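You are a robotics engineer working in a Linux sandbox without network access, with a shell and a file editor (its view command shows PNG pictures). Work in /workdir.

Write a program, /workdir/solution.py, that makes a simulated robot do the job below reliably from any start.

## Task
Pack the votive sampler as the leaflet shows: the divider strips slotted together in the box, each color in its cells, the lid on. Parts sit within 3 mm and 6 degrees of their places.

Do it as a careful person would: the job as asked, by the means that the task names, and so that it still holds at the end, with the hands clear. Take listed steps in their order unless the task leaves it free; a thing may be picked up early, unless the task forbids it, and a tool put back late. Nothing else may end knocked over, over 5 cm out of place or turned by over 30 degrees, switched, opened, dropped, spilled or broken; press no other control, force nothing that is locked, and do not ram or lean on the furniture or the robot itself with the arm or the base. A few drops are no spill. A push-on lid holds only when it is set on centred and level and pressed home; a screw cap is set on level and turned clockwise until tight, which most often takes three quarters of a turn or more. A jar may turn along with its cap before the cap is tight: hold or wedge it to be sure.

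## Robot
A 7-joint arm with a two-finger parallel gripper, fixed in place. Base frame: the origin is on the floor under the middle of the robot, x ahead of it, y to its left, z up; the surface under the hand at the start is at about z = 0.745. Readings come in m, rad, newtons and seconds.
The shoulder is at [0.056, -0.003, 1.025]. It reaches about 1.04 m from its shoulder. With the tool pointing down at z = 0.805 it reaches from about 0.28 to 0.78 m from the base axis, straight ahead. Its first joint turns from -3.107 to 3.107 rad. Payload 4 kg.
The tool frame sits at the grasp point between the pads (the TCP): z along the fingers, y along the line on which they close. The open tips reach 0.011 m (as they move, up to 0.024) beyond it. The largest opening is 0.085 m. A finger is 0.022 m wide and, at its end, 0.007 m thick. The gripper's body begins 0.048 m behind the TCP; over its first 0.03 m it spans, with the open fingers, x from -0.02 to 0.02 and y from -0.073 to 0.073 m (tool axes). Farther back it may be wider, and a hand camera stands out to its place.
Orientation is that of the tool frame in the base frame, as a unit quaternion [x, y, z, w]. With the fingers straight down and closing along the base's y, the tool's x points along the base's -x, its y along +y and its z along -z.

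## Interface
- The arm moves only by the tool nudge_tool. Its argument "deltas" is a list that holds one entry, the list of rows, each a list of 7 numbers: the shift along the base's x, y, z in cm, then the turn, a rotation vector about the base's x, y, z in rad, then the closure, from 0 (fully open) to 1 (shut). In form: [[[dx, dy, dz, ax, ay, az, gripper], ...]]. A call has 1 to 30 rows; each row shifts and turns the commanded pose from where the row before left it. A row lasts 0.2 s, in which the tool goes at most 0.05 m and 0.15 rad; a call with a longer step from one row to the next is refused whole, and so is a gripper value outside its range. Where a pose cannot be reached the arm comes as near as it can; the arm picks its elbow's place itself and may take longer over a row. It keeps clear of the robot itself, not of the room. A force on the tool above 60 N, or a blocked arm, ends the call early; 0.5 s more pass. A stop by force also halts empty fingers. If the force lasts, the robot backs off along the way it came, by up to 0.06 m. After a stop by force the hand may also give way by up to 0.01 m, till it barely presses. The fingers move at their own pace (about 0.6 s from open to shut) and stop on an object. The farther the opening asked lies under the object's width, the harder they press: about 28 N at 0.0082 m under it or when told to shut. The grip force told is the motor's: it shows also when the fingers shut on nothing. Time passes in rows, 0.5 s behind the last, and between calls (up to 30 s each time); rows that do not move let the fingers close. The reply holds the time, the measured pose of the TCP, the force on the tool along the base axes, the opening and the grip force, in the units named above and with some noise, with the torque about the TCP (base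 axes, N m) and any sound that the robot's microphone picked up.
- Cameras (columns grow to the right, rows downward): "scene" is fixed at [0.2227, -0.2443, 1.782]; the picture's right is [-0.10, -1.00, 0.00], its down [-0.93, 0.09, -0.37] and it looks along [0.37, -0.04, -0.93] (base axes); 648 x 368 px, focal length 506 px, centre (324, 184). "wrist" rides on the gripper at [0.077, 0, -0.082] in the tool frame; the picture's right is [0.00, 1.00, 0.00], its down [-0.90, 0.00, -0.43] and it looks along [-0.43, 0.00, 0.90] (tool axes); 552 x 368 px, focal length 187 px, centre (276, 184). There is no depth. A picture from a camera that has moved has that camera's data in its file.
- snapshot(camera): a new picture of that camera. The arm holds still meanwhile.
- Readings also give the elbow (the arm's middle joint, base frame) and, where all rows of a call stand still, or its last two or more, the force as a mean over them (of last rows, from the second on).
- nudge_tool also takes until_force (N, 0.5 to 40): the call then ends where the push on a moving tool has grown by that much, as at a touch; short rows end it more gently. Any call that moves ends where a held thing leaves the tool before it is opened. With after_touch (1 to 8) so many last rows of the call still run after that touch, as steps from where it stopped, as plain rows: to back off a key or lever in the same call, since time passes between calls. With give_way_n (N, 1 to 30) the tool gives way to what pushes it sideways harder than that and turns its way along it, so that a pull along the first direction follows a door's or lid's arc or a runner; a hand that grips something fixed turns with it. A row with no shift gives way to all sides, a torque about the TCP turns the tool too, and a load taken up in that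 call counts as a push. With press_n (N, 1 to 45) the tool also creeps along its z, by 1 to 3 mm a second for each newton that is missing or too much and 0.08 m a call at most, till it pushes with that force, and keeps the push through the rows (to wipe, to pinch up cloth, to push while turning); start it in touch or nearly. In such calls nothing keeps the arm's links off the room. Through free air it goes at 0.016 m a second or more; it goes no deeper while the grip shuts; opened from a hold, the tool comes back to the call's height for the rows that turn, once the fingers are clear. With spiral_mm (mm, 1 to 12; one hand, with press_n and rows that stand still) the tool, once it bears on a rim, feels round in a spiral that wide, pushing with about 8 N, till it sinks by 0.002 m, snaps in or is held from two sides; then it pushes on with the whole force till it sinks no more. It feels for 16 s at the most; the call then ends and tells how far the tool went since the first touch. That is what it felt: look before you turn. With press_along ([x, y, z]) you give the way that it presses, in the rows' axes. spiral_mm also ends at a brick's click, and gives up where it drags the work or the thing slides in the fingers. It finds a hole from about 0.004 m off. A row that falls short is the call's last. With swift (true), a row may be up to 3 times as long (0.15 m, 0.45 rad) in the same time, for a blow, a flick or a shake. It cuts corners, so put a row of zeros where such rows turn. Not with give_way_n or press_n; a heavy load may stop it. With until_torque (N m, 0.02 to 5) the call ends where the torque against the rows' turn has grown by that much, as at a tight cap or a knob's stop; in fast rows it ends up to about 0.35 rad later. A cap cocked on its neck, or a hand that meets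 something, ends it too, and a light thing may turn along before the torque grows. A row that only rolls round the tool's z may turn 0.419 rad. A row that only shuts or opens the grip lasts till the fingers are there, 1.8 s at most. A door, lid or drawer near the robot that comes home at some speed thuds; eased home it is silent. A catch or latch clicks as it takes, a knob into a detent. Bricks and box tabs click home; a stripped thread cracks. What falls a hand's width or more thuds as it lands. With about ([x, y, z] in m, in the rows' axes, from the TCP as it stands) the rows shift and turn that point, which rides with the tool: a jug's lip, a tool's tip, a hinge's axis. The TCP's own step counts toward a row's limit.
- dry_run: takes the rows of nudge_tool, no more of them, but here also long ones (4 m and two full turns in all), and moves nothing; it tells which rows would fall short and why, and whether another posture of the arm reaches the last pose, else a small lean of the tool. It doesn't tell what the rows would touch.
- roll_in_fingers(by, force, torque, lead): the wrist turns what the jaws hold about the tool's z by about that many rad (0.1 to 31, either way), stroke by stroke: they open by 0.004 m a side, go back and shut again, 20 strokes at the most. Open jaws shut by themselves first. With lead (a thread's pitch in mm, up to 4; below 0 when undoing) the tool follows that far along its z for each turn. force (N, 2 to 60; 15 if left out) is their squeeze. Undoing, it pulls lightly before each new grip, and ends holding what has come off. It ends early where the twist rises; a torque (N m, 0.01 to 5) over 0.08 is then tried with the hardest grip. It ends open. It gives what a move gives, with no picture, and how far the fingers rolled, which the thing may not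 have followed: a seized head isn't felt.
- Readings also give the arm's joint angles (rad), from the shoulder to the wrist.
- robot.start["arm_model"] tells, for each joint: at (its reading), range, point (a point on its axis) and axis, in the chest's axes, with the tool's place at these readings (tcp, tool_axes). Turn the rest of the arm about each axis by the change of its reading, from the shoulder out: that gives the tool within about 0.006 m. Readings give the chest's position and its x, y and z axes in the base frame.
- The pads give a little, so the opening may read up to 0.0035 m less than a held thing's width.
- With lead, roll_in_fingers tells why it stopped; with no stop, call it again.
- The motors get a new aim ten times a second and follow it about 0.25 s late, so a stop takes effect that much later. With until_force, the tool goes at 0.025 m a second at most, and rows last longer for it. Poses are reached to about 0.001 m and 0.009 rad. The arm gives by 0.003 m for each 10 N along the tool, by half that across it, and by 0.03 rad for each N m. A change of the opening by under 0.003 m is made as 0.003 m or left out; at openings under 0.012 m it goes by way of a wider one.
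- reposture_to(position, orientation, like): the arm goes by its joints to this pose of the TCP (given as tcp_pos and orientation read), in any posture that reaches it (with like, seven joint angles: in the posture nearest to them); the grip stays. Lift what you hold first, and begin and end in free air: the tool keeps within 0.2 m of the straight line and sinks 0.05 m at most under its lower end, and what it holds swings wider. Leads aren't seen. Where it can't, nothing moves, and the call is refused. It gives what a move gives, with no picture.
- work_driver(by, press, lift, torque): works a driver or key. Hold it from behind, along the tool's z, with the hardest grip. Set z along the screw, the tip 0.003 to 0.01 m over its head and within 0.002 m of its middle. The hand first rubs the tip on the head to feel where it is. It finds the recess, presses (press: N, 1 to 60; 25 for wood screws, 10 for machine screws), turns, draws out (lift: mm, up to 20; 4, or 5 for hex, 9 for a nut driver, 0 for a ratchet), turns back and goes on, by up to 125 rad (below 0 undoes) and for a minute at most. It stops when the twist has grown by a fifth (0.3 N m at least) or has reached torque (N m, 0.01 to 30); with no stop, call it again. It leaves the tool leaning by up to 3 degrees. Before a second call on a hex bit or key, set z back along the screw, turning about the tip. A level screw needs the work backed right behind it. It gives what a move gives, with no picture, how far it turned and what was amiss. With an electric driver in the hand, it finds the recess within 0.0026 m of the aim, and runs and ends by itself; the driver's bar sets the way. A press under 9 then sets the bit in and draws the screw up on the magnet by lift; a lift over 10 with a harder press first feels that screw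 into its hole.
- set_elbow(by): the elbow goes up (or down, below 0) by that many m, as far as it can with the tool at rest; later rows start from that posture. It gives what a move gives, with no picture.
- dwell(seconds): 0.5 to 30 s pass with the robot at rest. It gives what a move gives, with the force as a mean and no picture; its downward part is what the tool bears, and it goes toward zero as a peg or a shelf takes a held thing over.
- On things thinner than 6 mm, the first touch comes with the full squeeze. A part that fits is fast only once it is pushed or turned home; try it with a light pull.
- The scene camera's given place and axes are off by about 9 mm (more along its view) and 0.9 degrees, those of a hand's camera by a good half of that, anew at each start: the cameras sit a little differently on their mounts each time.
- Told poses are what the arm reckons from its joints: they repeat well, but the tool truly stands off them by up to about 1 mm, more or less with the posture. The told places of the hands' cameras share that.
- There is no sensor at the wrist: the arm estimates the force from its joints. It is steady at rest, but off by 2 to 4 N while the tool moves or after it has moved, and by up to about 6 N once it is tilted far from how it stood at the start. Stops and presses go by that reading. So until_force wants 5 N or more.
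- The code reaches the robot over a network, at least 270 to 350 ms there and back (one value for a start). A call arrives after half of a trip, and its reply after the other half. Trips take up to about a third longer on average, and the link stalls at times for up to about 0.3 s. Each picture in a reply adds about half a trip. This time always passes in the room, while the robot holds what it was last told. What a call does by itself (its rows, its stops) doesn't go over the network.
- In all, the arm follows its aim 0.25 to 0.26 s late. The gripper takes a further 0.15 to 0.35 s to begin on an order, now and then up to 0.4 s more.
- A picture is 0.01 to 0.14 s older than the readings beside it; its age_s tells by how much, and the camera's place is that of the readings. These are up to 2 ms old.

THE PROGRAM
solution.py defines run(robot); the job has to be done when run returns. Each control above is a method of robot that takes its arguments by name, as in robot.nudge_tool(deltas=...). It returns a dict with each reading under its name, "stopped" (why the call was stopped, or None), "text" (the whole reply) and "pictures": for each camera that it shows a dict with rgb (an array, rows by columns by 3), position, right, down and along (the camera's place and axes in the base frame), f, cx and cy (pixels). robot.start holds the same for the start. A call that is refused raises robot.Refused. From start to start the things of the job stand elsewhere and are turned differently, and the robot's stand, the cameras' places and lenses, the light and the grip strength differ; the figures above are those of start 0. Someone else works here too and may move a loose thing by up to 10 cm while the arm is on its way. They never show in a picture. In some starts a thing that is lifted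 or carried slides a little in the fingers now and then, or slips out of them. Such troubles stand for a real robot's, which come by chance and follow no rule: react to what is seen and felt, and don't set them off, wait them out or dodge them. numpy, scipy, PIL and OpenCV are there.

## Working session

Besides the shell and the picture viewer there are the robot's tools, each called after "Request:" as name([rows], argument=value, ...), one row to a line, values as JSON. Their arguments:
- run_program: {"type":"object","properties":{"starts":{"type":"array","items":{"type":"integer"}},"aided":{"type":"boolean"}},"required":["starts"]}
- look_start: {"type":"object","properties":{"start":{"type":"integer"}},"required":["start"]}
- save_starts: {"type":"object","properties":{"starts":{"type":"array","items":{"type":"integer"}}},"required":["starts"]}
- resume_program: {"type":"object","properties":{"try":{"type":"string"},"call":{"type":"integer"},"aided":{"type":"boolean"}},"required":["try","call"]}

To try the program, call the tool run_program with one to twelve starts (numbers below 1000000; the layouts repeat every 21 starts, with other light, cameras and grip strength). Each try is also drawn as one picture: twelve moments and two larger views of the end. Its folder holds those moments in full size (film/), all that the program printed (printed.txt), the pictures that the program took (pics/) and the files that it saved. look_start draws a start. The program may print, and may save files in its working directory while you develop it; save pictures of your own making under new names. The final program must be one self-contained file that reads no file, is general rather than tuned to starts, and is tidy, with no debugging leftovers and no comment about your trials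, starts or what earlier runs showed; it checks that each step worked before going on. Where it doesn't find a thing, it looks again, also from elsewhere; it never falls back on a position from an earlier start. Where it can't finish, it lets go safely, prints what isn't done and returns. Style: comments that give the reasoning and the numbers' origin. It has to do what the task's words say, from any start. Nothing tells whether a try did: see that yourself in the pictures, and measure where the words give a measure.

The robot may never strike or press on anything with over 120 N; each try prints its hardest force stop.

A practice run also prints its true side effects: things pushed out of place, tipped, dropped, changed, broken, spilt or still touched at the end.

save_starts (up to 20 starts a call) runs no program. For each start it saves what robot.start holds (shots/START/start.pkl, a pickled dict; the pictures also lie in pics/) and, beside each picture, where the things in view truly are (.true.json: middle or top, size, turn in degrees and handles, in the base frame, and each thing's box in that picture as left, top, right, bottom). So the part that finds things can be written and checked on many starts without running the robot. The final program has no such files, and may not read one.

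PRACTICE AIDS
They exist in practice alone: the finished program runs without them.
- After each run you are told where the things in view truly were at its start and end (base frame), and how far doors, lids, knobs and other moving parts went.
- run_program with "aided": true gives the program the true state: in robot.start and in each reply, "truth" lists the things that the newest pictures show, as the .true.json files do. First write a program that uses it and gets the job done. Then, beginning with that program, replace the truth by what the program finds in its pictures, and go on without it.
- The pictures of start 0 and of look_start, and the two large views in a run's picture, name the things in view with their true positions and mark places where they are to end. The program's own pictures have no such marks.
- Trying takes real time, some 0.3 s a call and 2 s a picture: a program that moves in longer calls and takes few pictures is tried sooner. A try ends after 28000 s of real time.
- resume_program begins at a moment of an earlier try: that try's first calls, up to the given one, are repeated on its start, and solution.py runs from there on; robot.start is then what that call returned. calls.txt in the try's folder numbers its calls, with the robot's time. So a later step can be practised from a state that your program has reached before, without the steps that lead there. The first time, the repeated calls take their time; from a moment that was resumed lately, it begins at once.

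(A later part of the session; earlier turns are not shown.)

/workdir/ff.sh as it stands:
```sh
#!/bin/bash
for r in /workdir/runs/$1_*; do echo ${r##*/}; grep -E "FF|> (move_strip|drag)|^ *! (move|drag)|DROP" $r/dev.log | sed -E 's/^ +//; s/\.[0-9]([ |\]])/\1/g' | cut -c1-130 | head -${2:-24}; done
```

```bash
cd /workdir && sed -n 1,300p src/k_job*
```

```text
# ----------------------------------------------------------------- the job

CELLS = [(row, column) for row in range(3) for column in range(3)]
CENTRED = 2.2 * MM              # of the 3 mm allowed, 0.8 mm is kept back for the error of the measurement


def need(condition, otherwise):
    if not condition:
        raise Retry(otherwise)


class Job:
    def __init__(self, robot):
        self.arm = Arm(robot)
        self.scene = None
        self.load = None            # while something is held: its points in the tool frame, as balls
        self.taken_at = None        # and the tool's pose and opening when it was taken
        self.astray = None          # while a strip neither stands on the mat nor is seated: where it was last
        self.reviewed = False       # whether the full box has been looked over
        self.closed = False

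    # ---- moving

    def travel(self, goal):
        """Go to a pose, round whatever is in the way."""
        arm, shape = self.arm, hand_shape(round(self.arm.gap, 3))
        if self.load is None:
            arm.untwist(apply(self.scene.box, [-0.08, 0, 0.22]))
        way = find_way(self.scene, arm.aim, goal, shape if self.load is None else np.vstack([shape, self.load]))
        need(way, "no clear way was found")
        for T in way + [goal]:
            if misfit(arm.aim, T)[0] > MM or misfit(arm.aim, T)[1] > 1:
                arm.raise_elbow()
                arm.move(T, speed=0.22 if self.load is None else 0.15)
                self.check_hold()
                need(not arm.reply["stopped"], "the arm was stopped on its way")
        need(arm.settle(goal) if misfit(arm.tcp, goal)[0] > 0.7 * MM else True, "a pose was out of reach")

    def check_hold(self):
        if self.load is not None and self.arm.gap < 0.6 * self.taken_at[1]:
            self.unload()
            raise Retry("it slipped out of the fingers")

    def unload(self):
        if self.load is not None and self.astray is not None:
            self.astray = apply(self.arm.tcp, self.load[:, :3]).mean(0)
        self.load = None

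    def take(self, grasp, width, points, to_ground=False):
        """Come down on a thing and grip it; `points` outline it in the base frame.
        With `to_ground`, the fingertips feel for what it lies on."""
        arm = self.arm
        free = arm.move(grasp @ pose([0, 0, 2 * MM * to_ground]), speed=0.05, touch=10)
        need(free or to_ground and misfit(arm.tcp, grasp)[0] < 2.5 * MM, "the fingers met something")
        # The pads give, so the opening may read up to 3.5 mm less than the width.
        need(max(width - 4 * MM, width / 2) < arm.grip(0) < width + 2.5 * MM, "the grip did not close on it")
        self.load = load_shape(apply(inv(arm.tcp), points))
        self.taken_at = (arm.tcp, arm.gap)

    def lift(self, height):
        self.arm.move(shifted(self.arm.aim, height * UP), speed=0.06)
        self.check_hold()

    def lower(self, goal, touch):
        """Let the load down until it is at the goal or bears on something; tells how much too high it is."""
        self.arm.move(goal, speed=0.05, touch=touch)
        self.check_hold()
        return self.arm.tcp[2, 3] - goal[2, 3]

    def release(self, gap):
        self.arm.grip(gap)
        self.unload()
        self.lift(40 * MM)

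    # ---- looking

    def look_at(self, target, offsets):
        """A view of a point, between the open fingers, from the first of the offsets that the camera can take."""
        self.arm.grip(FULL_GAP)
        obstacles = self.scene.obstacles()
        for offset in np.asarray(offsets):
            eye = target + offset
            poses = [camera_at(eye, outward(eye) + swing, tilt)
                     for swing in range(-90, 91, 30) for tilt in range(-15, 60, 10)]
            # The clearest part of the picture lies 17 degrees from the fingers' direction.
            off_axis = [np.degrees(np.arccos(unit(-offset) @ T[:3, :3] @ turn("y", -17)[:, 2])) for T in poses]
            for k in np.argsort([angle + 0.5 * awkwardness(T) for angle, T in zip(off_axis, poses)]):
                if off_axis[k] < 25 and reachable(poses[k]) and clearance(poses[k], hand_shape(FULL_GAP), obstacles) > 12 * MM:
                    self.travel(poses[k])
                    return self.arm.look()
        raise Retry("there was no place to look from")

    def overview(self, box, spots):
        """Views from high over these spots of the box's frame. Shut fingers hide the least."""
        self.arm.grip(0)
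        for x, y in spots:
            goals = (pose(apply(box, [x, y, 0.19]), hand(0, tilt)) for tilt in (25, 40, 10))
            goal = next(filter(reachable, goals), None)
            if goal is not None:
                (self.arm.move if self.scene is None else self.travel)(goal)
                yield self.arm.look()

    def start(self, again):
        """Find the box, and calibrate the camera on it from all round. At a second
        attempt a doubtful find will do, as the calibration fits nothing else."""
        arm = self.arm
        # The arm may be handed over in any posture; this pose is well above all that is on the table.
        with suppress(arm.robot.Refused):
            arm.reposture(pose([0.5, -0.1, RIM_Z + 0.23], hand(0, 25)))
        for view in self.overview(pose([0.56, 0, RIM_Z + 0.04]), [(-0.06, y) for y in (-0.1, -0.3, 0.1)]):
            balance(view)
            score, box = first_sight(view)
            if score > (0.3 if again else 0.6):
                break
        else:
            raise Retry("the box was not found")
        views = list(self.overview(box, [(-0.06, 0), (-0.06, -0.3), (-0.06, 0.25)]))
        # From straight above, no outer wall is taken for the rim.
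        _, box = first_sight(views[0])
        away, close = outward(box[:3, 3]), []
        above = camera_at(box[:3, 3] + [-0.03, 0, 0.2], away, 20)
        arm.move(above)
        arm.grip(FULL_GAP)
        for swing, tilt in ((0, 25), (100, 25), (100, 0), (0, 0), (-100, 0), (-100, 25)):
            eye = box[:3, 3] + 0.152 * UP + turn("z", away + swing)[:, 0] * (-0.03 if tilt else 0.03)
            arm.raise_elbow()
            arm.move(camera_at(eye, away + swing, tilt))
            close.append(arm.look())
        arm.move(above)
        box = calibrate(close + views, box)
        need(box is not None, "the camera could not be calibrated")
        self.scene = Scene(views, box)
        for view in views:
            self.take_in(view)
        if not self.all_found():
            self.survey()
        # Each strip stands in a pair of blocks, 20 by 14 by 8 mm, that will stay behind.
        self.scene.rack = [("brown", T @ pose([x, 0, 4 * MM - STRIP_HIGH]), np.array([10, 7, 4]) * MM)
                           for _, T in self.scene.strips for x in (-60 * MM, 60 * MM)]

    def take_in(self, view):
        """Note all that an overview shows."""
        scene = self.scene
        scene.notice(view)
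        lid = find_lid(view, scene.site)
        scene.lid = scene.lid if lid is None else lid
        for colour, T in find_strips(view, scene.box) if self.seeks_strips() else []:
            scene.strips = [old for old in scene.strips if misfit(old[1], T)[0] > 15 * MM] + [(colour, T)]

    def seeks_strips(self):
        """Not while one is astray: in a single view, it could pass for a standing one."""
        return self.scene.seated < len(SEATS) and self.astray is None

    def all_found(self):
        scene = self.scene
        return (len(scene.votives) + len(scene.packed) >= len(CELLS) and scene.lid is not None
                and not (self.seeks_strips() and len(scene.strips) + scene.seated < len(SEATS)))

    def survey(self, thorough=False):
        """Look over the table again from three places, and from more if `thorough` or while anything is missing."""
        scene, arm = self.scene, self.arm
        arm.move(at_height(arm.aim, max(arm.aim[2, 3], scene.box[2, 3] + 0.12)))
        spots = [(-0.06, 0), (-0.06, -0.3), (-0.06, 0.25),
                 (-0.2, 0.2), (-0.2, 0.42), (0.03, 0.35), (0.03, -0.15), (-0.2, -0.3), (-0.2, -0.05)]
        if self.seeks_strips():
            scene.strips = []
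        for k, view in enumerate(self.overview(scene.box, spots)):
            if k == 0:
                self.track_box(view)
            self.take_in(view)
            if k >= 2 and not thorough and self.all_found():
                break

    def track_box(self, view):
        """Follow the box, which is loose; tells whether it is where it was, give or take a nudge."""
        scene = self.scene
        box, share = fit([view], scene.box, box_marks, LEVEL, (5, 3, 2, 2))
        if share < 0.6:
            score, rough = spot_box(view, scene.box[:3, 3], 0.15)
            if score < 0.25:
                return False
            yaw = bearing(scene.box[:3, 0]) + wrap(bearing(rough[:3, 0]) - bearing(scene.box[:3, 0]), 90)
            box, share = fit([view], pose([*rough[:2, 3], scene.box[2, 3]], turn("z", yaw)), box_marks, LEVEL, (10, 5, 2, 2))
            if share < 0.75:
                return False
        for votive in scene.packed.values():
            votive.pose = box @ inv(scene.box) @ votive.pose
        shift, scene.box = misfit(scene.box, box)[0], box
        return shift < 8 * MM

    # ---- strips

    def next_strip(self, again):
        colour, seat = SEATS[self.scene.seated]
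        # One that slips over its seat mostly falls into it.
        if not (again and self.strip_sits(colour, seat)):
            if self.astray is not None:
                return self.recover_strip(colour)
            self.place_strip(colour, seat)
        self.scene.seated += 1
        self.astray = None

    def place_strip(self, colour, seat):
        arm, scene = self.arm, self.scene
        choice = [T for c, T in scene.strips if c == colour]
        if not choice:
            # It may have been knocked over in the rack, which stands 0.17 m to the right of the box.
            self.astray = apply(scene.box, [0.03, -0.17, 0])
            raise Retry(f"no {colour} strip was found")
        held = self.take_strip(min(choice, key=lambda T: misfit(T, scene.box)[0]))

        def tool(T):
            return scene.box @ T @ inv(held)

        for _ in range(4):
            # Over the mat, the end under the camera shows best. It may have slid in the fingers.
            self.travel(tool(seat @ pose([18 * MM, 0, 30 * MM - FLOOR])))
            view = arm.look()
            if not self.track_box(view):
                self.survey()
                continue
            held = held @ pose([strip_end(view, arm.tcp @ held, 1, 8 * MM) or 0, 0, 0])
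            # The bevels on its corners, the slots and the guides catch it from 2 mm off.
            arm.settle(tool(seat @ pose([0, 0, 28 * MM - FLOOR])))
            high = self.lower(tool(shifted(seat, -4 * MM * UP)), touch=10) - 4 * MM
            # If it has slid down, it is home with the hand higher; its far end tells.
            if high < 2.5 * MM or strip_end(arm.look(), scene.box @ seat, -1, 1.5 * MM) is not None:
                break
            held = self.level_strip(held)
        else:
            raise Retry("the strip does not go in")
        self.release(15 * MM)
        need(self.strip_sits(colour, seat), f"the {colour} strip does not sit in its place")

    def strip_sits(self, colour, seat):
        """Look at a strip's place from aslant, where standing too high shows as a shift to the side."""
        scene = self.scene
        place = scene.box @ seat
        offsets = sorted((apply(place, [-0.02, y, 0.15]) - place[:3, 3] for y in (-0.06, 0.06)), key=lambda offset: offset[0])
        view = self.look_at(place[:3, 3], offsets + [(-0.05, 0.05, 0.17)])
        self.track_box(view)
        place = scene.box @ seat
        seen, share = fit([view], place, partial(divider_marks, colour), (0, 5 * MM, 0, 0, 0, 0.05), (3, 2), place[:3, :3])
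        return share > 0.6 and misfit(seen, place)[0] < 2 * MM and misfit(seen, place)[1] < 2

    def take_strip(self, strip):
        """Take a standing strip; tells its pose in the hand."""
        arm, scene = self.arm, self.scene
        view = self.look_at(strip[:3, 3], [(-0.02, 0, 0.17), (-0.06, 0, 0.17)])
        scene.notice(view)
        found, share = fit([view], strip, strip_marks, LEVEL, (5, 3, 2))
        need(share > 0.45, "the strip was moved")
        found = pose(found[:3, 3], turn("z", wrap(bearing(found[:3, 0]), 180)))
        plan = plan_strip(found, scene.obstacles(strip))
        need(plan, "the strip cannot be gripped")
        grasp, gap = plan
        arm.grip(gap)
        self.travel(shifted(grasp, HOVER))
        self.take(grasp, STRIP_THICK, apply(found, [(x, 0, -STRIP_HIGH) for x in np.linspace(-1, 1, 15) * STRIP_HALF]))
        scene.strips, self.astray = [other for other in scene.strips if other[1] is not strip], strip[:3, 3]
        # The pads turn it into their plane.
        held = pose((inv(arm.tcp) @ found)[:3, 3] * [1, 0, 1], hand(0, hand_angles(arm.tcp)[1]).T)
        self.lift(20 * MM)
        return held

    def level_strip(self, held):
        """Press the held strip on the rim, across a corner of the box: that sets it
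        level in the fingers and tells its height there."""
        arm, box = self.arm, self.scene.box
        arm.move(at_height(arm.aim, (box @ pose([0, 0, 50 * MM]) @ inv(held))[2, 3]), speed=0.05)
        across = box @ pose([-28 * MM, 28 * MM, STRIP_HIGH], turn("z", 45))
        self.travel(shifted(across, 25 * MM * UP) @ inv(held))
        self.lower(shifted(across, -12 * MM * UP) @ inv(held), touch=12)
        held = inv(arm.tcp) @ at_height(arm.tcp @ held, across[2, 3])
        self.lift(25 * MM)
        return held

    def recover_strip(self, colour):
        """Find the strip that is astray and stand it on the mat, or else drag it to where it can be gripped."""
        scene = self.scene
        near = np.array([*self.astray[:2], scene.box[2, 3]])
        views = [self.look_at(near, [(x * wide, y * wide, 0.17) for wide in (0.08, 0.06, 0.04, 0.02)])
                 for x, y in ((-1, -1), (1, -1), (1, 1), (-1, 1))]
        self.track_box(views[-1])
        scene.strips = [other for other in scene.strips if other[0] != "astray"]
        strip = find_fallen(views, colour, scene.known_solids(), near)
        need(strip is not None, f"a {colour} strip has fallen and is not found")
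        if lean(strip[:3, 2]) < 6 and strip[2, 3] < scene.box[2, 3] + 5 * MM and not scene.in_box(strip[:3, 3]):
            scene.strips.append((colour, pose(strip[:3, 3], turn("z", bearing(strip[:3, 0])))))
            self.astray = None
            return
        scene.strips.append(("astray", strip))
        if not plan_stand(scene, strip):
            self.measure_lid()
            overhang = plan_overhang(scene, strip)
            if not overhang:
                self.drag_strip(strip)
                raise Retry("a fallen strip is hemmed in")
            self.move_strip(overhang, STRIP_HIGH)
```

```bash
cd /workdir && sed -n 301,600p src/k_job*; cat dev_drop.py dev_white.py dev_strips.py dev_tail.py
```

```text
            strip = overhang.goal
        self.move_strip(plan_stand(scene, strip), STRIP_THICK)

    def move_strip(self, transfer, width):
        """Take the strip that is astray, by its faces or its edges, to the transfer's goal."""
        arm, scene = self.arm, self.scene
        need(transfer, "the fallen strip cannot be gripped")
        arm.grip(transfer.gap)
        self.travel(transfer.grasp @ pose(-HOVER))
        self.take(transfer.grasp, width, apply(transfer.grasp @ transfer.held, STRIP_FACE), to_ground=width == STRIP_HIGH)
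        scene.strips.pop()
        tool = transfer.goal @ inv(transfer.held) @ inv(transfer.grasp) @ arm.tcp
        self.lift(30 * MM)
        self.travel(shifted(tool, HOVER))
        need(self.lower(shifted(tool, -12 * MM * UP), touch=7) < 24 * MM, "the strip met something on its way down")
        self.release(width + 10 * MM)
        scene.strips.append(("astray", transfer.goal))

    def drag_strip(self, strip):
        """Press the fingertips on a strip and draw it along: they hold better than what it lies on."""
        arm, plan = self.arm, plan_drag(self.scene, strip)
        need(plan, "the fallen strip cannot be reached")
        press, shift = plan
        arm.grip(0)
        self.travel(shifted(press, HOVER))
        self.lower(shifted(press, -5 * MM * UP), touch=7)
        arm.move(shifted(arm.aim, shift), speed=0.03, touch=15)
        self.lift(40 * MM)
        self.astray = apply(strip, STRIP_MIDDLE) + shift

    # ---- votives

    def fill(self, cell):
        """Bring a votive of the cell's colour into it, or else to a free spot from where it can go there."""
        scene, colour = self.scene, LEAFLET[cell[0]][cell[1]]
        # A votive that has fallen into the box is in the way and is dealt with first.
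        choice = ([v for v in scene.votives if scene.in_box(v.middle)]
                  or [v for v in scene.votives if v.colour == colour])
        need(choice, f"no {colour} votive was found")
        # A far votive needs a tilted hand, for which there is most room early on.
        choice.sort(key=lambda v: (plan_into_cell(scene, v, cell) is None, v.lying, -np.linalg.norm(v.middle - SHOULDER)))
        votive = self.inspect(choice[0])
        direct = plan_into_cell(scene, votive, cell) if votive.colour == colour else None
        # One that is just off the middle of its cell is left alone if the fingers find no room.
        if not self.accept(votive, CENTRED if direct else 3 * MM):
            transfer = direct or plan_aside(scene, votive)
            neighbours = [v for v in scene.votives if 0 < np.linalg.norm(v.middle - votive.middle) < 4 * R_TOP]
            if neighbours and not transfer:
                votive = self.inspect(min(neighbours, key=lambda v: np.linalg.norm(v.middle - votive.middle)))
                transfer = plan_aside(scene, votive)
            need(transfer, f"a {votive.colour} votive cannot be gripped")
            self.accept(self.carry(votive, transfer, cell if direct else None), CENTRED)

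    def accept(self, votive, within):
        """Count a votive as packed if it stands in a cell of its colour, this near to the middle."""
        scene = self.scene
        for cell in CELLS:
            off = votive.middle - scene.cell_pose(cell)[:3, 3]
            if (LEAFLET[cell[0]][cell[1]] == votive.colour and np.hypot(*off[:2]) < within
                    and abs(off[2]) < 4 * MM and lean(votive.pose[:3, 2]) < 5):
                scene.votives = [v for v in scene.votives if v is not votive]
                scene.packed[cell] = votive
                return True
        return False

    def inspect(self, rough):
        """Measure a votive in two close views, and see which end has the wick."""
        scene = self.scene
        back = turn("z", outward(rough.middle))
        first = self.look_at(rough.middle, [back @ [x, 0, 0.17] for x in (-0.02, -0.06, 0.03, -0.1, -0.14)])
        if scene.in_box(rough.middle):
            self.track_box(first)
        scene.notice(first)
        near = [v for v in scene.votives if v.colour == rough.colour and np.linalg.norm(v.middle - rough.middle) < 30 * MM]
        need(near, "the votive was moved")
        rough = near[0]
        if rough.lying:
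            # The hand looks most easily toward the robot, so the far end is tried first.
            ends = sorted((side * unit(rough.pose[:3, 2] * [1, 1, 0]) for side in (1, -1)), key=lambda d: -d @ back[:, 0])
            offsets = [far * turn("z", aside) @ end + high * UP
                       for aside in (0, 25, -25, 45, -45) for far, high in ((0.12, 0.13), (0.11, 0.16)) for end in ends]
        else:
            offsets = [back @ [x, y, 0.16] for x in (-0.03, -0.08, 0.02, -0.13) for y in (0.06, -0.06)]
        second = self.look_at(rough.middle, offsets)
        votive, share = fit_votive([first, second], rough.colour, rough.middle, scene.rests_at(rough.middle))
        need(share > 0.55, "the votive was moved")
        scene.votives = [v for v in scene.votives if v is not rough] + [votive]
        return votive

    def carry(self, votive, transfer, cell):
        """Take a votive to the transfer's goal, which may be a cell; tells where it then is."""
        arm, scene = self.arm, self.scene
        self.approach(transfer, votive.pose, votive.marks, "the votive was moved")
        width = width_in(inv(transfer.held))
        self.take(transfer.grasp, width, apply(votive.pose, VOTIVE))
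        held = inv(arm.tcp) @ transfer.grasp @ transfer.held
        scene.votives = [v for v in scene.votives if v is not votive]
        self.lift(45 * MM if votive.in_cell else 15 * MM)
        goal, above = transfer.goal, (25 * MM - FLOOR if cell else 30 * MM) * UP
        self.travel(shifted(goal, above) @ inv(held))
        for _ in range(3):
            view, box = arm.look(), scene.box
            if cell:
                need(self.track_box(view), "the box was moved")
                goal = scene.box @ inv(box) @ goal
            before, held = held, self.votive_in_hand(view, votive.colour, held)
            if misfit(before, held)[0] < 5 * MM and misfit(before, held)[1] < 4:
                break
            arm.settle(shifted(goal, above) @ inv(held))
        tool = shifted(goal, -(5 if cell else 3) * MM * UP) @ inv(held)
        if cell:
            tips = apply(tool, hand_shape(width)[:, :3])[:, 2].min()
            tool = shifted(tool, max(0, scene.box[2, 3] + 1.5 * MM - tips) * UP)
        arm.settle(at_height(tool, arm.aim[2, 3] - 8 * MM))
        high = self.lower(tool, touch=7)
        need(high < 9 * MM or not cell, "the votive met something on its way down")
        self.release(width + RELEASE_PLAY)
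        arm.grip(FULL_GAP)
        view = arm.look()
        if cell:
            self.track_box(view)
            goal = scene.cell_pose(cell)
        placed = Votive(votive.colour, goal, in_cell=cell is not None)
        placed.pose, share = fit([view], goal, placed.marks, (10 * MM, 10 * MM, 0, 0, 0, 0.2 * placed.lying), (6, 3, 2))
        need(share > 0.55, "the votive did not stay where it was put")
        scene.votives.append(placed)
        return placed

    def approach(self, transfer, T, marks, otherwise):
        """Hover over a grasp and take a last look, as things may be moved while the arm is on its way."""
        self.arm.grip(transfer.gap)
        self.travel(shifted(transfer.grasp, HOVER))
        seen, share = fit([self.arm.look()], T, marks, (5 * MM, 5 * MM, 0, 0, 0, 0), (5, 3, 2))
        need(share > 0.5 and misfit(seen, T)[0] < 3 * MM, otherwise)

    def votive_in_hand(self, view, colour, held):
        """Where a held votive has slid to. One view hardly tells a swing between the
        pads from a shift, so a swing is believed only where it fits clearly better."""
        tcp, marks = self.arm.tcp, Votive(colour, None).marks
        fits = [fit([view], tcp @ held, marks, (2 * MM, MM, 12 * MM, 0, swing, 0), (18, 10, 5, 3, 2), tcp[:3, :3])
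                for swing in (0, 0.15)]
        seen, share = fits[int(fits[1][1] > fits[0][1] + 0.1)]
        need(share > 0.5, "the votive is not seen in the hand")
        return inv(tcp) @ seen

    def check_votives(self):
        """Look at all the packed votives once more: a later one may have nudged an earlier."""
        scene = self.scene
        views = [self.look_at(scene.box[:3, 3], [(x, y, 0.19) for x in (-0.01, -0.05)]) for y in (0.03, -0.03)]
        self.track_box(views[1])
        packed, scene.packed = scene.packed, {}
        for votive in packed.values():
            votive.pose, share = fit(views, votive.pose, votive.marks, (5 * MM, 5 * MM, 0, 0, 0, 0), (4, 2, 2))
            if share < 0.5 or not self.accept(votive, CENTRED):
                scene.votives.append(votive)
        self.reviewed = True

    # ---- lid

    def close_box(self):
        arm, scene = self.arm, self.scene
        if self.measure_lid():
            return
        transfer = plan_lid(scene)
        need(transfer, "the lid cannot be gripped")
        self.approach(transfer, scene.lid, lid_marks, "the lid was moved")
        self.take(transfer.grasp, 2 * KNOB_R, apply(scene.lid, SKIRT))
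        self.lift(70 * MM if scene.in_box(scene.lid[:3, 3], LID_HALF) else 15 * MM)
        held, goal, scene.lid = transfer.held, transfer.goal, None
        # Its skirt clears the wicks from 56 mm over its seat, and meets the rim at 30 mm.
        self.travel(shifted(goal, 70 * MM * UP) @ inv(held))
        for height in (70 * MM, 40 * MM):
            arm.settle(shifted(goal, height * UP) @ inv(held))
            seen, share = fit([arm.look()], arm.tcp @ held, lid_marks, (6 * MM, 3 * MM, 10 * MM, 0.05, 0.15, 0.05),
                              (16, 8, 4, 2, 2), arm.tcp[:3, :3])
            need(share > 0.6, "the lid is not seen in the hand")
            held = inv(arm.tcp) @ seen
        arm.settle(shifted(goal, 35 * MM * UP) @ inv(held))
        home = shifted(goal, -10 * MM * UP) @ inv(held)
        need(self.lower(home, touch=10) < 25 * MM, "the lid does not go over the rim")
        self.lower(home, touch=20)
        self.release(40 * MM)
        scene.lid = goal
        need(self.measure_lid(), "the lid does not sit on the box")

    def measure_lid(self):
        """Measure the lid in two close views; tells whether it is on the box as it should be."""
        scene = self.scene
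        need(scene.lid is not None, "the lid was not found")
        back = turn("z", outward(scene.lid[:3, 3]))
        views = [self.look_at(scene.lid[:3, 3], [back @ [x, y, 0.19] for x in (-0.03, -0.07, -0.11, -0.15)]) for y in (0.04, -0.04)]
        lid = find_lid(views[1], scene.site)
        need(lid is not None, "the lid was moved")
        scene.lid, share = fit(views, lid, lid_marks, LOOSE, (3, 2, 2))
        need(share > 0.6, "the lid was moved")
        # Only over the rim can it sink this low here. It may have drawn the loose box along by the rim's chamfer.
        off = inv(scene.box @ pose(LID_SEAT)) @ scene.lid
        self.closed = np.hypot(*off[:2, 3]) < 10 * MM and abs(off[2, 3]) < 2.5 * MM and lean(off[:3, 2]) < 2
        return self.closed

    # ---- the whole

    def let_go(self):
        """Put back what is held, or else set it down where it is, and get clear."""
        arm = self.arm
        with suppress(Retry):
            if self.load is not None:
                self.travel(shifted(self.taken_at[0], HOVER))
        with suppress(Retry):
            if self.load is not None:
                # A tapered votive can also be squeezed upward in the fingers.
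                self.lower(at_height(arm.aim, self.taken_at[0][2, 3] - 30 * MM), touch=7)
        self.release(min(arm.gap + 10 * MM, FULL_GAP))

    def step(self, again):
        """Do the next thing on the leaflet; `again` if the last attempt at it failed."""
        if self.scene is None:
            self.start(again)
        elif self.scene.seated < len(SEATS):
            self.next_strip(again)
        elif len(self.scene.packed) < len(CELLS):
            self.fill(next(cell for cell in CELLS if cell not in self.scene.packed))
        elif not self.reviewed:
            self.check_votives()
        else:
            self.close_box()

    def pack(self):
        """Work through the leaflet; tells what stood in the way, if anything."""
        failures, trouble = 0, "the steps kept undoing each other"
        for _ in range(50):
            try:
                if failures and self.scene is not None:
                    self.survey(thorough=failures > 1)
                self.step(again=failures > 0)
                failures = 0
            except (Retry, self.arm.robot.Refused) as why:
                failures, trouble = failures + 1, why
                self.let_go()
            if self.closed or failures > 5:
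                break
        self.lift(60 * MM)
        return trouble


def run(robot):
    job = Job(robot)
    trouble = job.pack()
    if job.closed:
        print("The sampler is packed.")
    else:
        strips, votives = (job.scene.seated, len(job.scene.packed)) if job.scene else (0, 0)
        print(f"Not done, as {trouble}: {len(SEATS) - strips} strips, "
              f"{len(CELLS) - votives} votives and the lid are not in their places.")

# ---- dev: drop things on purpose
DROP = {0.003: _PS, 0.042: _PV, 0.047: _PV, 0.022: _PL, 0.028: 0}
class _Drop:
    def __init__(s,r):
        s.r=r;s.left=None;s.count={};_Drop.me=s
        s.rng=np.random.default_rng(int(abs(r.start['tcp_pos'][0])*1e4)+int(abs(r.start['tcp_pos'][1])*1e4)+_SEED)
    def __getattr__(s,k):return getattr(s.r,k)
    def nudge_tool(s,deltas,**k):
        rows=deltas[0]
        if rows[0][6]<1:s.left=None
        if s.left is None or len(rows)<s.left:
            if s.left is not None:s.left-=len(rows)
            return s.r.nudge_tool(deltas=deltas,**k)
        n,s.left=s.left,None
        o=s.r.nudge_tool(deltas=[rows[:n]],**k)
        _w('DROP');print('drop',s.w,'at',s.r.n)
        s.r.nudge_tool(deltas=[[[0]*6+[1-(o['finger_gap']+.004)/.085]]*3])
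        o=dict(s.r.nudge_tool(deltas=[[[0]*6+[1]]*2]));o['stopped']='slip';return o
_take0=Job.take
def _take(s,g,w,p,**k):
    _take0(s,g,w,p,**k);d=_Drop.me;w=round(w,3)
    if getattr(s,'_rec',0):return
    key=(w,s.scene.seated) if w==.003 else w
    if (w!=.003 or s.scene.seated>=globals().get('_FROM',0)) and d.rng.random()<DROP[w] and d.count.get(key,0)<_MAX:
        d.count[key]=d.count.get(key,0)+1;d.left=int(d.rng.integers({.003:5}.get(w,2),{.003:21 if s.scene.seated<2 else 17,.022:32}.get(w,30)));d.w=w
_take.__name__='take';Job.take=_take
_run0=run
def run(robot):_run0(_Drop(robot))

_ms=Job.move_strip
def _ms1(s,t,w):
    s._rec=1
    try:return _ms(s,t,w)
    finally:s._rec=0
_ms1.__name__='move_strip';Job.move_strip=_ms1

def _fill(s,cell):s.closed=True
Job.fill=_fill
_CHEAT=1;_FROM=2

def _fill(s,cell):s.closed=True
Job.fill=_fill

# ---- dev hooks
import pickle as _pk, sys as _sys, traceback as _tb, time as _tm
import warnings;warnings.filterwarnings('ignore',message='Gimbal')
np.set_printoptions(precision=4, suppress=True, linewidth=250)
_L=[];_f=[None];_depth=[0]
def _w(*a):
    if _f[0] is None:_f[0]=open('dev.log','w')
    print('  '*_depth[0]+' '.join(map(str,a)),file=_f[0],flush=True)
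def _s(x):
    if isinstance(x,np.ndarray) and x.shape==(4,4):
        if x[2,2]<-0.3: return 'H[%.1f %.1f %.1f|%.1f %.1f %.1f]'%(*x[:3,3]*1e3,*hand_angles(x))
        return 'T[%.1f %.1f %.1f|%.1f %.1f %.1f]'%(*x[:3,3]*1e3,*Rotation.from_matrix(x[:3,:3]).as_euler('ZYX',degrees=True))
    if isinstance(x,(float,np.floating)):return '%.4g'%x
    if isinstance(x,(list,tuple)):return '('+','.join(_s(k) for k in x[:12])+')'
    if isinstance(x,View):return 'v%d'%getattr(x,'n',-1)
    if isinstance(x,(Arm,Job)):return ''
    if hasattr(x,'colour') and hasattr(x,'pose'):return x.colour+_s(x.pose)
    if isinstance(x,Transfer):return 'grasp'+_s(x.grasp)+' gap %.0f to'%(x.gap*1e3)+_s(x.goal@inv(x.held))
    if isinstance(x,Site):return ''
    if callable(x):return getattr(x,'__name__','f')
    return ' '.join(str(x).split())[:90]
class _R:
    def __init__(s,r):s.r=r;s.start=r.start;s.Refused=r.Refused;s.n=0;_R.me=s
    def __getattr__(s,k):
        def f(**a):
            s.n+=1;o=getattr(s.r,k)(**a);s.last=o
            if k!='snapshot':
                T=pose(o['tcp_pos'],Rotation.from_quat(o['orientation']).as_matrix())
                snd=[l for l in o['text'].splitlines() if any(w in l.lower() for w in ('sound','heard','thud','click'))]
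                _w('#%d'%s.n,k[:5],len(a['deltas'][0]) if 'deltas' in a else '',a.get('until_force',''),'t=%.1f'%o['time'],_s(T),'F',np.round(o['wrist_force'],1),'M',np.round(o['wrist_torque'],2),'gap %.1f'%(o['finger_gap']*1e3),o['gripper_force'],'J',np.degrees(o['joint angles']).round().astype(int).tolist(),'STOP '+str(o['stopped']) if o['stopped'] else '',*snd)
            return o
        return f
_QUIET=('unload','seeks_strips','next_strip','all_found','check_hold','overview','lift','track_box','take_in','look_at','travel','release','accept','step','pack','approach','votive_in_hand')
_look=Arm.look
def _lk(s):
    v=_look(s);o=s.robot.last;c=dict(o['pictures']['wrist']);v.n=len(_L)
    c['rgb']=cv2.imencode('.png',np.asarray(c['rgb'],np.uint8))[1].tobytes()
    c.update(tag=_sys._getframe(1).f_code.co_name,tcp=s.tcp,gap=s.gap,truth=o.get('truth'),call=s.robot.n,mount=s.camera.mount,gains=s.camera.gains);_L.append(c)
    _w('#%d'%s.robot.n,'look v%d'%v.n,c['tag']);return v
Arm.look=_lk
def _wrap(f,pre):
    def g(*a,**k):
        if not pre and _sys._getframe(1).f_code.co_name in('find_votives','fit_votive','find_strips','find_lid'):return f(*a,**k)
        if pre:_w('>',f.__name__,*map(_s,a),*['%s=%s'%(n,_s(x)) for n,x in k.items()]);_depth[0]+=1
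        try:o=f(*a,**k)
        except BaseException as e:
            _w('!',f.__name__,repr(e));(print(f.__name__,_R.me.n,e) if _depth[0]==1 else 0);raise
        finally:_depth[0]-=pre
        if o is not None or not pre:_w('<',f.__name__,*([] if pre else map(_s,a[:3])),'=',_s(o))
        return o
    g.__name__=f.__name__
    return g
for _n in 'calibrate first_sight find_strips find_lid fit_votive strip_end fit'.split():
    if _n in globals():globals()[_n]=_wrap(globals()[_n],0)
for _c in Job.__mro__[:-1]:
    for _n,_g in list(vars(_c).items()):
        if callable(_g) and _n[0]!='_' and _n not in globals().get('_QUIET',()):setattr(_c,_n,_wrap(_g,1))
_ff=find_fallen
def find_fallen(views,colour,solids,near):
    o=_ff(views,colour,solids,near);_L[-1]['ff']=dict(colour=colour,solids=solids,near=near,found=o,ids=[v.n for v in views],box=_J[0].scene.box,site=(_J[0].scene.site.frame,_J[0].scene.site.half))
    tr=[t for v in views for t in _L[v.n]['truth'] or [] if colour+' div' in t['name'] and all(np.linalg.norm(t['centre']-T[:3,3])>.005 for n,T,h in solids if h[0]>.07 and h[1]<.002)];c=near if o is None else apply(o,STRIP_MIDDLE)
    t=min(tr,key=lambda t:np.linalg.norm(t['centre']-c)) if tr else None
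    m='FF v%d %s '%(views[0].n,colour)+('none' if o is None else 'at %s yaw %.0f lean %.0f'%(np.round(apply(inv(_J[0].scene.box),c)*1e3).astype(int).tolist(),wrap(bearing(o[:3,0]),180),lean(o[:3,2])))
    if t:m+=' | off %s yaw %.0f tilt %s'%(np.round((c-t['centre'])*1e3).astype(int).tolist(),wrap(t['yaw'],180),t['tilt'])
    if t and globals().get('_CHEAT') and (o is None or np.linalg.norm(c-t['centre'])>.004 or min(abs(lean(o[:3,2])-t['tilt']),abs(180-lean(o[:3,2])-t['tilt']))>8):
        m+=' WRONG';p=np.degrees(np.arcsin(max(0,np.ptp(t['foot_top_z'])-.028*abs(np.cos(np.radians(t['tilt'])))-.003*np.sin(np.radians(t['tilt'])))/.146))
        r=np.degrees(np.arccos(np.clip(np.cos(np.radians(t['tilt']))/np.cos(np.radians(p)),-1,1)));ev=[strip_evidence(v,colour,solids) for v in views]
        o=max((pose(t['centre'],turn('ZYX',[t['yaw'],a*p,b*r]))@pose(-STRIP_MIDDLE) for a in(1,-1) for b in(1,-1)),key=lambda T:slot_contrast(views,colour,T)+sum(sample(e,v.project(apply(T,STRIP_FACE))).mean() for e,v in zip(ev,views)))
    _w(m);return o
_J=[];_ji=Job.__init__
def _ji1(s,r):_J.append(s);_ji(s,r)
Job.__init__=_ji1
_mv=Arm.move
def _move(s,*w,**k):
    _w('move',_s(w[-1]));return _mv(s,*w,**k)
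Arm.move=_move
_run=run
def run(robot):
    try:_run(_R(robot))
    except BaseException:
        _w(_tb.format_exc());print(_tb.format_exc()[-600:])
    finally:_pk.dump(_L,open('log.pkl','wb'))
```

```bash
cd /workdir && ./ff.sh 028 30; cat t54.py t55.py sh.py; cat at.sh lg.sh
```

```text
028_start1002
DROP
DROP
FF v31 white at [38, -173, -25] yaw 0 lean 59 | off [-1, 0, 0] yaw 0 tilt 59
> drag_strip  T[666.5 -295.2 769.9|0.1 0.1 59.3]
FF v47 white at [37, -172, -25] yaw 0 lean 60 | off [-1, 0, 0] yaw 0 tilt 60
> move_strip  graspH[666.3 -271.9 781.4|0.0 0.1 -29.6] gap 38 toH[582.6 -447.3 838.2|-130.6 0.0 0.0] 0.028
! move_strip Retry('the fingers met something')
FF v63 white at [38, -172, -26] yaw 0 lean 61 | off [-1, 0, 0] yaw 0 tilt 60
> move_strip  graspH[666.3 -272.0 781.2|0.0 0.2 -29.4] gap 38 toH[582.8 -447.0 838.1|-130.5 0.0 0.0] 0.028
! move_strip Retry('the fingers met something')
FF v79 white at [38, -172, -26] yaw 0 lean 60 | off [-1, 0, 0] yaw 0 tilt 60
> move_strip  graspH[666.2 -271.9 781.1|0.1 0.2 -29.5] gap 38 toH[582.8 -447.0 838.0|-130.5 0.0 0.0] 0.028
! move_strip Retry('the fingers met something')
FF v95 white at [38, -172, -25] yaw -0 lean 60 | off [-1, 0, 0] yaw 0 tilt 60
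> move_strip  graspH[666.3 -271.8 781.4|-0.0 0.1 -29.5] gap 38 toH[582.5 -446.9 838.1|-130.5 -0.0 0.0] 0.028
! move_strip Retry('the fingers met something')
028_start1007
DROP
FF v21 white none | off [0, -1, -14] yaw 0 tilt 1 WRONG
> move_strip  graspH[601.7 -208.8 822.9|0.0 0.8 -0.6] gap 15 toH[579.2 -1.0 788.9|0.0 0.0 0.0] 0.003
FF v25 white at [0, 210, -19] yaw 0 lean 0 | off [-1, -1, 0] yaw 0 tilt 0
DROP
FF v34 white at [13, 156, 27] yaw -0 lean 115 | off [0, -5, -3] yaw 0 tilt 0 WRONG
> move_strip  graspH[591.8 -51.0 838.9|0.0 0.4 0.0] gap 15 toH[579.2 -2.0 788.9|0.0 0.0 0.0] 0.003
FF v38 white at [-1, 207, -19] yaw 0 lean 1 | off [-1, -1, 0] yaw 0 tilt 0
DROP
FF v50 white none | off [0, 0, -6] yaw 0 tilt 9 WRONG
> move_strip  graspH[595.8 -236.0 817.7|-0.0 -5.6 0.0] gap 15 toH[582.3 -0.9 791.5|0.0 -15.0 0.0] 0.003
FF v54 white at [-2, 212, -19] yaw 0 lean 1 | off [-1, -1, 0] yaw 0 tilt 0
DROP
FF v63 white at [6, 183, -25] yaw 0 lean 128 | off [0, -5, -6] yaw 0 tilt 0 WRONG
028_start1013
DROP
FF v22 white none | off [-1, 0, 0] yaw 0 tilt 6 WRONG
> move_strip  graspH[583.1 -85.0 809.8|0.0 -5.4 -2.5] gap 15 toH[611.6 129.3 789.3|135.0 0.0 0.0] 0.003
FF v26 white at [31, 241, -19] yaw -46 lean 1 | off [0, 0, 0] yaw -46 tilt 0
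DROP
FF v35 white at [37, -91, -29] yaw -0 lean 79 | off [1, 0, 0] yaw 0 tilt 80
> drag_strip  T[618.0 -187.7 760.6|-0.0 -0.0 -79.3]
FF v51 white at [37, -91, -29] yaw -0 lean 80 | off [1, 0, 1] yaw 0 tilt 80
> drag_strip  T[618.1 -187.5 761.0|-0.0 0.1 -80.0]
FF v67 white at [37, -91, -29] yaw 0 lean 80 | off [1, 0, 0] yaw 0 tilt 80
> drag_strip  T[618.2 -187.5 760.8|0.0 -0.0 -79.8]
FF v83 white at [37, -91, -29] yaw -0 lean 80 | off [0, 0, 0] yaw 0 tilt 80
> drag_strip  T[618.3 -187.6 760.6|-0.0 -0.0 -80.2]
FF v99 white at [37, -91, -29] yaw 0 lean 80 | off [0, 0, 0] yaw 0 tilt 80
> drag_strip  T[618.4 -187.6 761.0|0.0 0.1 -79.5]
from t53 import *
import devlib
def solids_of(ff):
    s=list(ff['solids'])
    if s[0][0]!='mat':
        fr,half=ff['site'];s=[('mat',fr@pose([0,0,-.0045]),np.array([*half,.0045])),('ground',ff['box']@pose([0,0,-.032]),np.array([LID_HALF,LID_HALF,.002]))]+s
    return s
last=None;ims=[]
for run,ff,views in cases(sys.argv[1]):
    colour=ff['colour']
    tr_=[t for v in views for t in v.truth if colour+' div' in t['name']]
    sol=solids_of(ff)
    tr_=[t for t in tr_ if all(np.linalg.norm(t['centre']-T[:3,3])>.004 for n,T,h in sol if h[0]>.07 and h[1]<.002)]
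    if not tr_:print(run,'no truth');continue
    t=tr_[0]
    if last is not None and np.linalg.norm(last-np.array(t['centre']))<.003:continue
    last=np.array(t['centre'])
    if len(sys.argv)>2 and sys.argv[2] not in colour:continue
    t0=time.time();ev=[strip_evidence(v,colour,sol) for v in views];t1=time.time()
    rough=search_strip(views,ev,ff['near']);t2=time.time()
    def marks(view,T,reach):yield Marks(view,T,*silhouette(view,T,STRIP),strip_mask(view,colour),reach)
    T,share=fit(views,rough,marks,(5*MM,5*MM,5*MM,.2,.05,.05),(4,3,2,2),rough[:3,:3])
    E=np.array([sample(e,v.project(apply(T,STRIP_MIDDLE+.85*(STRIP_FACE-STRIP_MIDDLE)))) for e,v in zip(ev,views)])
    T2=T@pose(2*STRIP_MIDDLE,turn('x',180))
    if abs(lean(T2[:3,2])-t['tilt'])<abs(lean(T[:3,2])-t['tilt']):T,T2=T2,T
    d=lambda T:np.round((apply(T,STRIP_MIDDLE)-t['centre'])*1e3).astype(int).tolist()
    print(run,'v%d'%ff['ids'][0],colour,'rough',d(rough),'fit',d(T),'dyaw %.0f lean %.0f/%d share %.2f pos %.2f neg %.2f slot %.2f/%.2f  %.1fs %.1fs'%(wrap(bearing(T[:3,0])-t['yaw'],180),lean(T[:3,2]),t['tilt'],share,(E>.5).mean(),(E<-.15).mean(),slot_contrast(views,colour,T),slot_contrast(views,colour,T2),t1-t0,t2-t1),flush=True)
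from t53 import *
exec(open('t54.py').read().split('last=None')[0])
ims=[]
for run,ff,views in cases(sys.argv[1]):
    if str(ff['ids'][0]) not in sys.argv[2].split(','):continue
    colour=ff['colour'];sol=solids_of(ff)
    t=[t for v in views for t in v.truth if colour+' div' in t['name'] and all(np.linalg.norm(t['centre']-T[:3,3])>.004 for n,T,h in sol if h[0]>.07 and h[1]<.002)][0]
    ev=[strip_evidence(v,colour,sol) for v in views];rough=search_strip(views,ev,ff['near'])
    Tt=pose(t['centre'],turn('ZX',[t['yaw'],t['tilt']]))@pose(-STRIP_MIDDLE)
    for T in (rough,Tt):
        print([round(float(1e3*(np.abs(unit(v.eye-apply(T,STRIP_MIDDLE))@T[:3,:3])@[0,.028,.003])*sample(e,v.project(apply(T,STRIP_FACE))).mean()),2) for v,e in zip(views,ev)])
    for v,e in zip(views,ev):
        im=np.uint8(np.clip(v.rgb*.9,0,255));im[e>.5]=im[e>.5]*.4+np.array([0,150,0]);im[e<-.1]=im[e<-.1]*.6+np.array([60,0,0])
        im=cv2.resize(im,None,fx=2,fy=2)
        for T,c in ((rough,(255,255,0)),(Tt,(0,0,255))):
            cv2.polylines(im,[cv2.convexHull(np.int32((v.project(apply(T,STRIP))+.5)*2))],1,c)
        ims.append(cv2.getRectSubPix(im,(400,400),tuple(2*v.project(t['centre']))))
save('pics/a.png',ims,4)
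from devlib import *
cam,V=loadrun('runs/'+sys.argv[1])
ids=[int(x) for x in sys.argv[2].split(',')]
z=float(sys.argv[3]) if len(sys.argv)>3 else 1
box=[int(x) for x in sys.argv[4].split(',')] if len(sys.argv)>4 else [0,0,552,368]
ims=[]
for i in ids:
    im=cv2.resize(np.clip(V[i].raw*cam.gains*1.25,0,255).astype(np.uint8)[box[1]:box[3],box[0]:box[2]],None,fx=z,fy=z,interpolation=cv2.INTER_CUBIC)
    cv2.putText(im,'%d %s'%(i,V[i].tag),(3,14),0,.5,(255,255,0));ims.append(im)
save('pics/a.png',ims,max(1,min(len(ims),1700//ims[0].shape[1])))
#!/bin/bash
# at.sh RUN call before after
f=$(ls /workdir/runs/$1*/dev.log | head -1); n=$(grep -n "#$2 " $f | head -1 | cut -d: -f1)
sed -n "$((n-$3)),$((n+$4))p" $f | sed -E 's/^ +//; s/ M \[.*\] gap/ gap/; s/ t=[0-9.]+//; s/nudge //; s/STOP.*/STOP/' | grep -v '^move' | cut -c1-${W:-160}
#!/bin/bash
# compact log: lg.sh RUN [from] [to]
grep -n -v -E '^\s*(move|#[0-9]+ nudge)' /workdir/runs/$1*/dev.log | sed -E 's/: +/: /' | awk -F: -v a=${2:-0} -v b=${3:-99999} '$1>=a && $1<=b' | cut -c1-170
```

```bash
cd /workdir; cat ed.py
```

```text
def sub(f,a,b,n=1):
    f='/workdir/src/'+f
    s=open(f).read(); assert s.count(a)==n,(f,a,s.count(a)); open(f,'w').write(s.replace(a,b))
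def cut(f,a,b,new):
    f='/workdir/src/'+f
    s=open(f).read(); assert s.count(a)==1,(f,a,s.count(a)); i=s.index(a); j=s.index(b,i) if b else len(s)
    open(f,'w').write(s[:i]+new+s[j:])
```

```bash
cd /workdir && grep -n "drag_strip" runs/028_start1013/dev.log | head -3; n=$(grep -n "> drag_strip" runs/028_start1013/dev.log | head -1 | cut -d: -f1); sed -n "$n,$((n+22))p" runs/028_start1013/dev.log | sed -E 's/^ +//; s/ J \[.*\]//' | cut -c1-170; echo; n=$(grep -n "> move_strip" runs/028_start1002/dev.log | head -1 | cut -d: -f1); sed -n "$n,$((n+16))p" runs/028_start1002/dev.log | sed -E 's/^ +//; s/ J \[.*\]//' | cut -c1-170
```

```text
412:  > drag_strip  T[618.0 -187.7 760.6|-0.0 -0.0 -79.3]
539:  > drag_strip  T[618.1 -187.5 761.0|-0.0 0.1 -80.0]
674:  > drag_strip  T[618.2 -187.5 760.8|0.0 -0.0 -79.8]
> drag_strip  T[618.0 -187.7 760.6|-0.0 -0.0 -79.3]
#209 nudge 2  t=414.8 H[547.9 -449.6 916.4|-138.7 4.9 -0.0] F [ 0.1 -2.  -1.5] M [ 0.04 -0.05  0.03] gap 0.0 31.4 
move H[618.0 -201.4 826.8|-0.0 0.0 0.0]
#210 nudge 18  t=419.6 H[617.5 -201.3 826.7|0.0 0.1 -0.2] F [ 1.2  0.5 -0.1] M [-0.24  0.25 -0.17] gap 0.0 32.1 
move H[618.0 -201.4 816.8|-0.0 0.0 0.0]
#211 nudge 1  t=420.7 H[617.8 -201.4 816.1|-0.1 0.0 -0.1] F [-1.3  0.8  2.9] M [-0.06 -0.2  -0.2 ] gap 0.0 31.6 
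move H[618.0 -201.4 816.8|-0.0 0.0 0.0]
#212 nudge 1  t=421.8 H[618.1 -201.4 816.2|-0.2 0.1 -0.1] F [-1.2  0.9  2.8] M [-0.06 -0.2  -0.19] gap 0.0 31.7 
> lower  H[618.0 -201.4 776.8|-0.0 0.0 0.0] touch=7
move H[618.0 -201.4 776.8|-0.0 0.0 0.0]
#213 nudge 4 7 t=424.6 H[618.0 -201.9 783.7|-0.2 0.0 -0.1] F [-2.1 -0.9  2. ] M [ 0.24 -0.14 -0.3 ] gap 0.0 31.3 STOP stopped in row 4: the force on the tool changed by a
< lower = 0.006875
move H[632.1 -216.0 783.7|-0.2 0.0 -0.1]
#214 nudge 4 15 t=426.2 H[632.6 -215.8 782.9|-0.2 0.0 -0.1] F [-1.4  0.6 -0.4] M [-0.15 -0.26 -0.22] gap 0.0 30.8 
move H[632.2 -216.0 823.5|-0.2 0.0 -0.1]
#215 nudge 4  t=427.8 H[632.3 -215.4 823.8|-0.1 -0.0 0.1] F [-2.4 -0.4 -1.4] M [ 0.09 -0.36 -0.12] gap 0.0 31.3 
! recover_strip Retry('a fallen strip is hemmed in')
> let_go 
#216 nudge 2  t=429.4 H[632.1 -215.7 823.6|-0.1 -0.1 0.2] F [-2.7 -0.4 -1. ] M [ 0.11 -0.42 -0.13] gap 10.0 0.0 
move H[632.2 -215.9 863.6|-0.2 0.0 -0.1]
#217 nudge 4  t=431.1 H[632.4 -215.2 863.6|-0.1 -0.0 0.2] F [-2.2 -1.2  0. ] M [ 0.07 -0.28 -0.08] gap 10.0 0.0 
> survey  thorough=True
move H[632.3 -215.7 907.5|-0.2 0.0 -0.0]

> move_strip  graspH[666.3 -271.9 781.4|0.0 0.1 -29.6] gap 38 toH[582.6 -447.3 838.2|-130.6 0.0 0.0] 0.028
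#252 nudge 2  t=459.7 H[539.4 -522.6 900.1|-15.9 24.8 -0.2] F [ 0.9  1.5 -0.1] M [-0.22  0.   -0.09] gap 37.4 0.1 
move H[666.3 -254.6 811.9|0.0 0.1 -29.6]
#253 nudge 9  t=462.4 H[665.4 -255.4 811.6|-0.3 -0.1 -29.9] F [1.1 0.9 0.7] M [-0.05 -0.17 -0.36] gap 37.4 0.0 
move H[666.3 -254.6 811.9|0.0 0.1 -29.6]
#254 nudge 1  t=463.4 H[666.1 -254.3 811.8|0.1 -0.0 -29.8] F [1.3 1.5 0.3] M [-0.17  0.07 -0.34] gap 37.4 0.1 
> take  H[666.3 -271.9 781.4|0.0 0.1 -29.6] 0.028 [[ 0.5954 -0.2727 0.7567] [ 0.5954 -0.2777 0.7595] [ 0.5954 -0.2827 0.7624] [ 0.5954 -0.28 to_ground=True
move H[666.4 -272.9 779.7|0.0 0.1 -29.6]
#255 nudge 4 10 t=466.0 H[666.2 -270.4 785.8|0.1 -0.0 -29.8] F [1.1 2.4 0.9] M [-0.28 -0.09 -0.32] gap 37.4 0.1 STOP stopped in row 4: the force on the tool changed by as
! take Retry('the fingers met something')
! move_strip Retry('the fingers met something')
! recover_strip Retry('the fingers met something')
> let_go 
#256 nudge 2  t=467.6 H[666.5 -269.0 785.4|0.1 -0.0 -29.8] F [0.9 1.2 1.5] M [-0.24 -0.02 -0.38] gap 48.0 0.1 
move H[666.2 -270.4 825.8|0.1 -0.0 -29.8]
#257 nudge 4  t=469.2 H[666.2 -269.5 825.4|0.1 -0.0 -29.8] F [ 1.5  1.7 -1.3] M [-0.21 -0.02 -0.35] gap 47.6 0.1 
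> survey  thorough=True
```

```bash
cd /workdir && python sh.py 028_start1013 35,36,37,38 1.5 130,40,420,300 && cp pics/a.png pics/b.png && python sh.py 028_start1002 47,48,49,50 1.5 130,40,420,300
```

```text
(no output)
```

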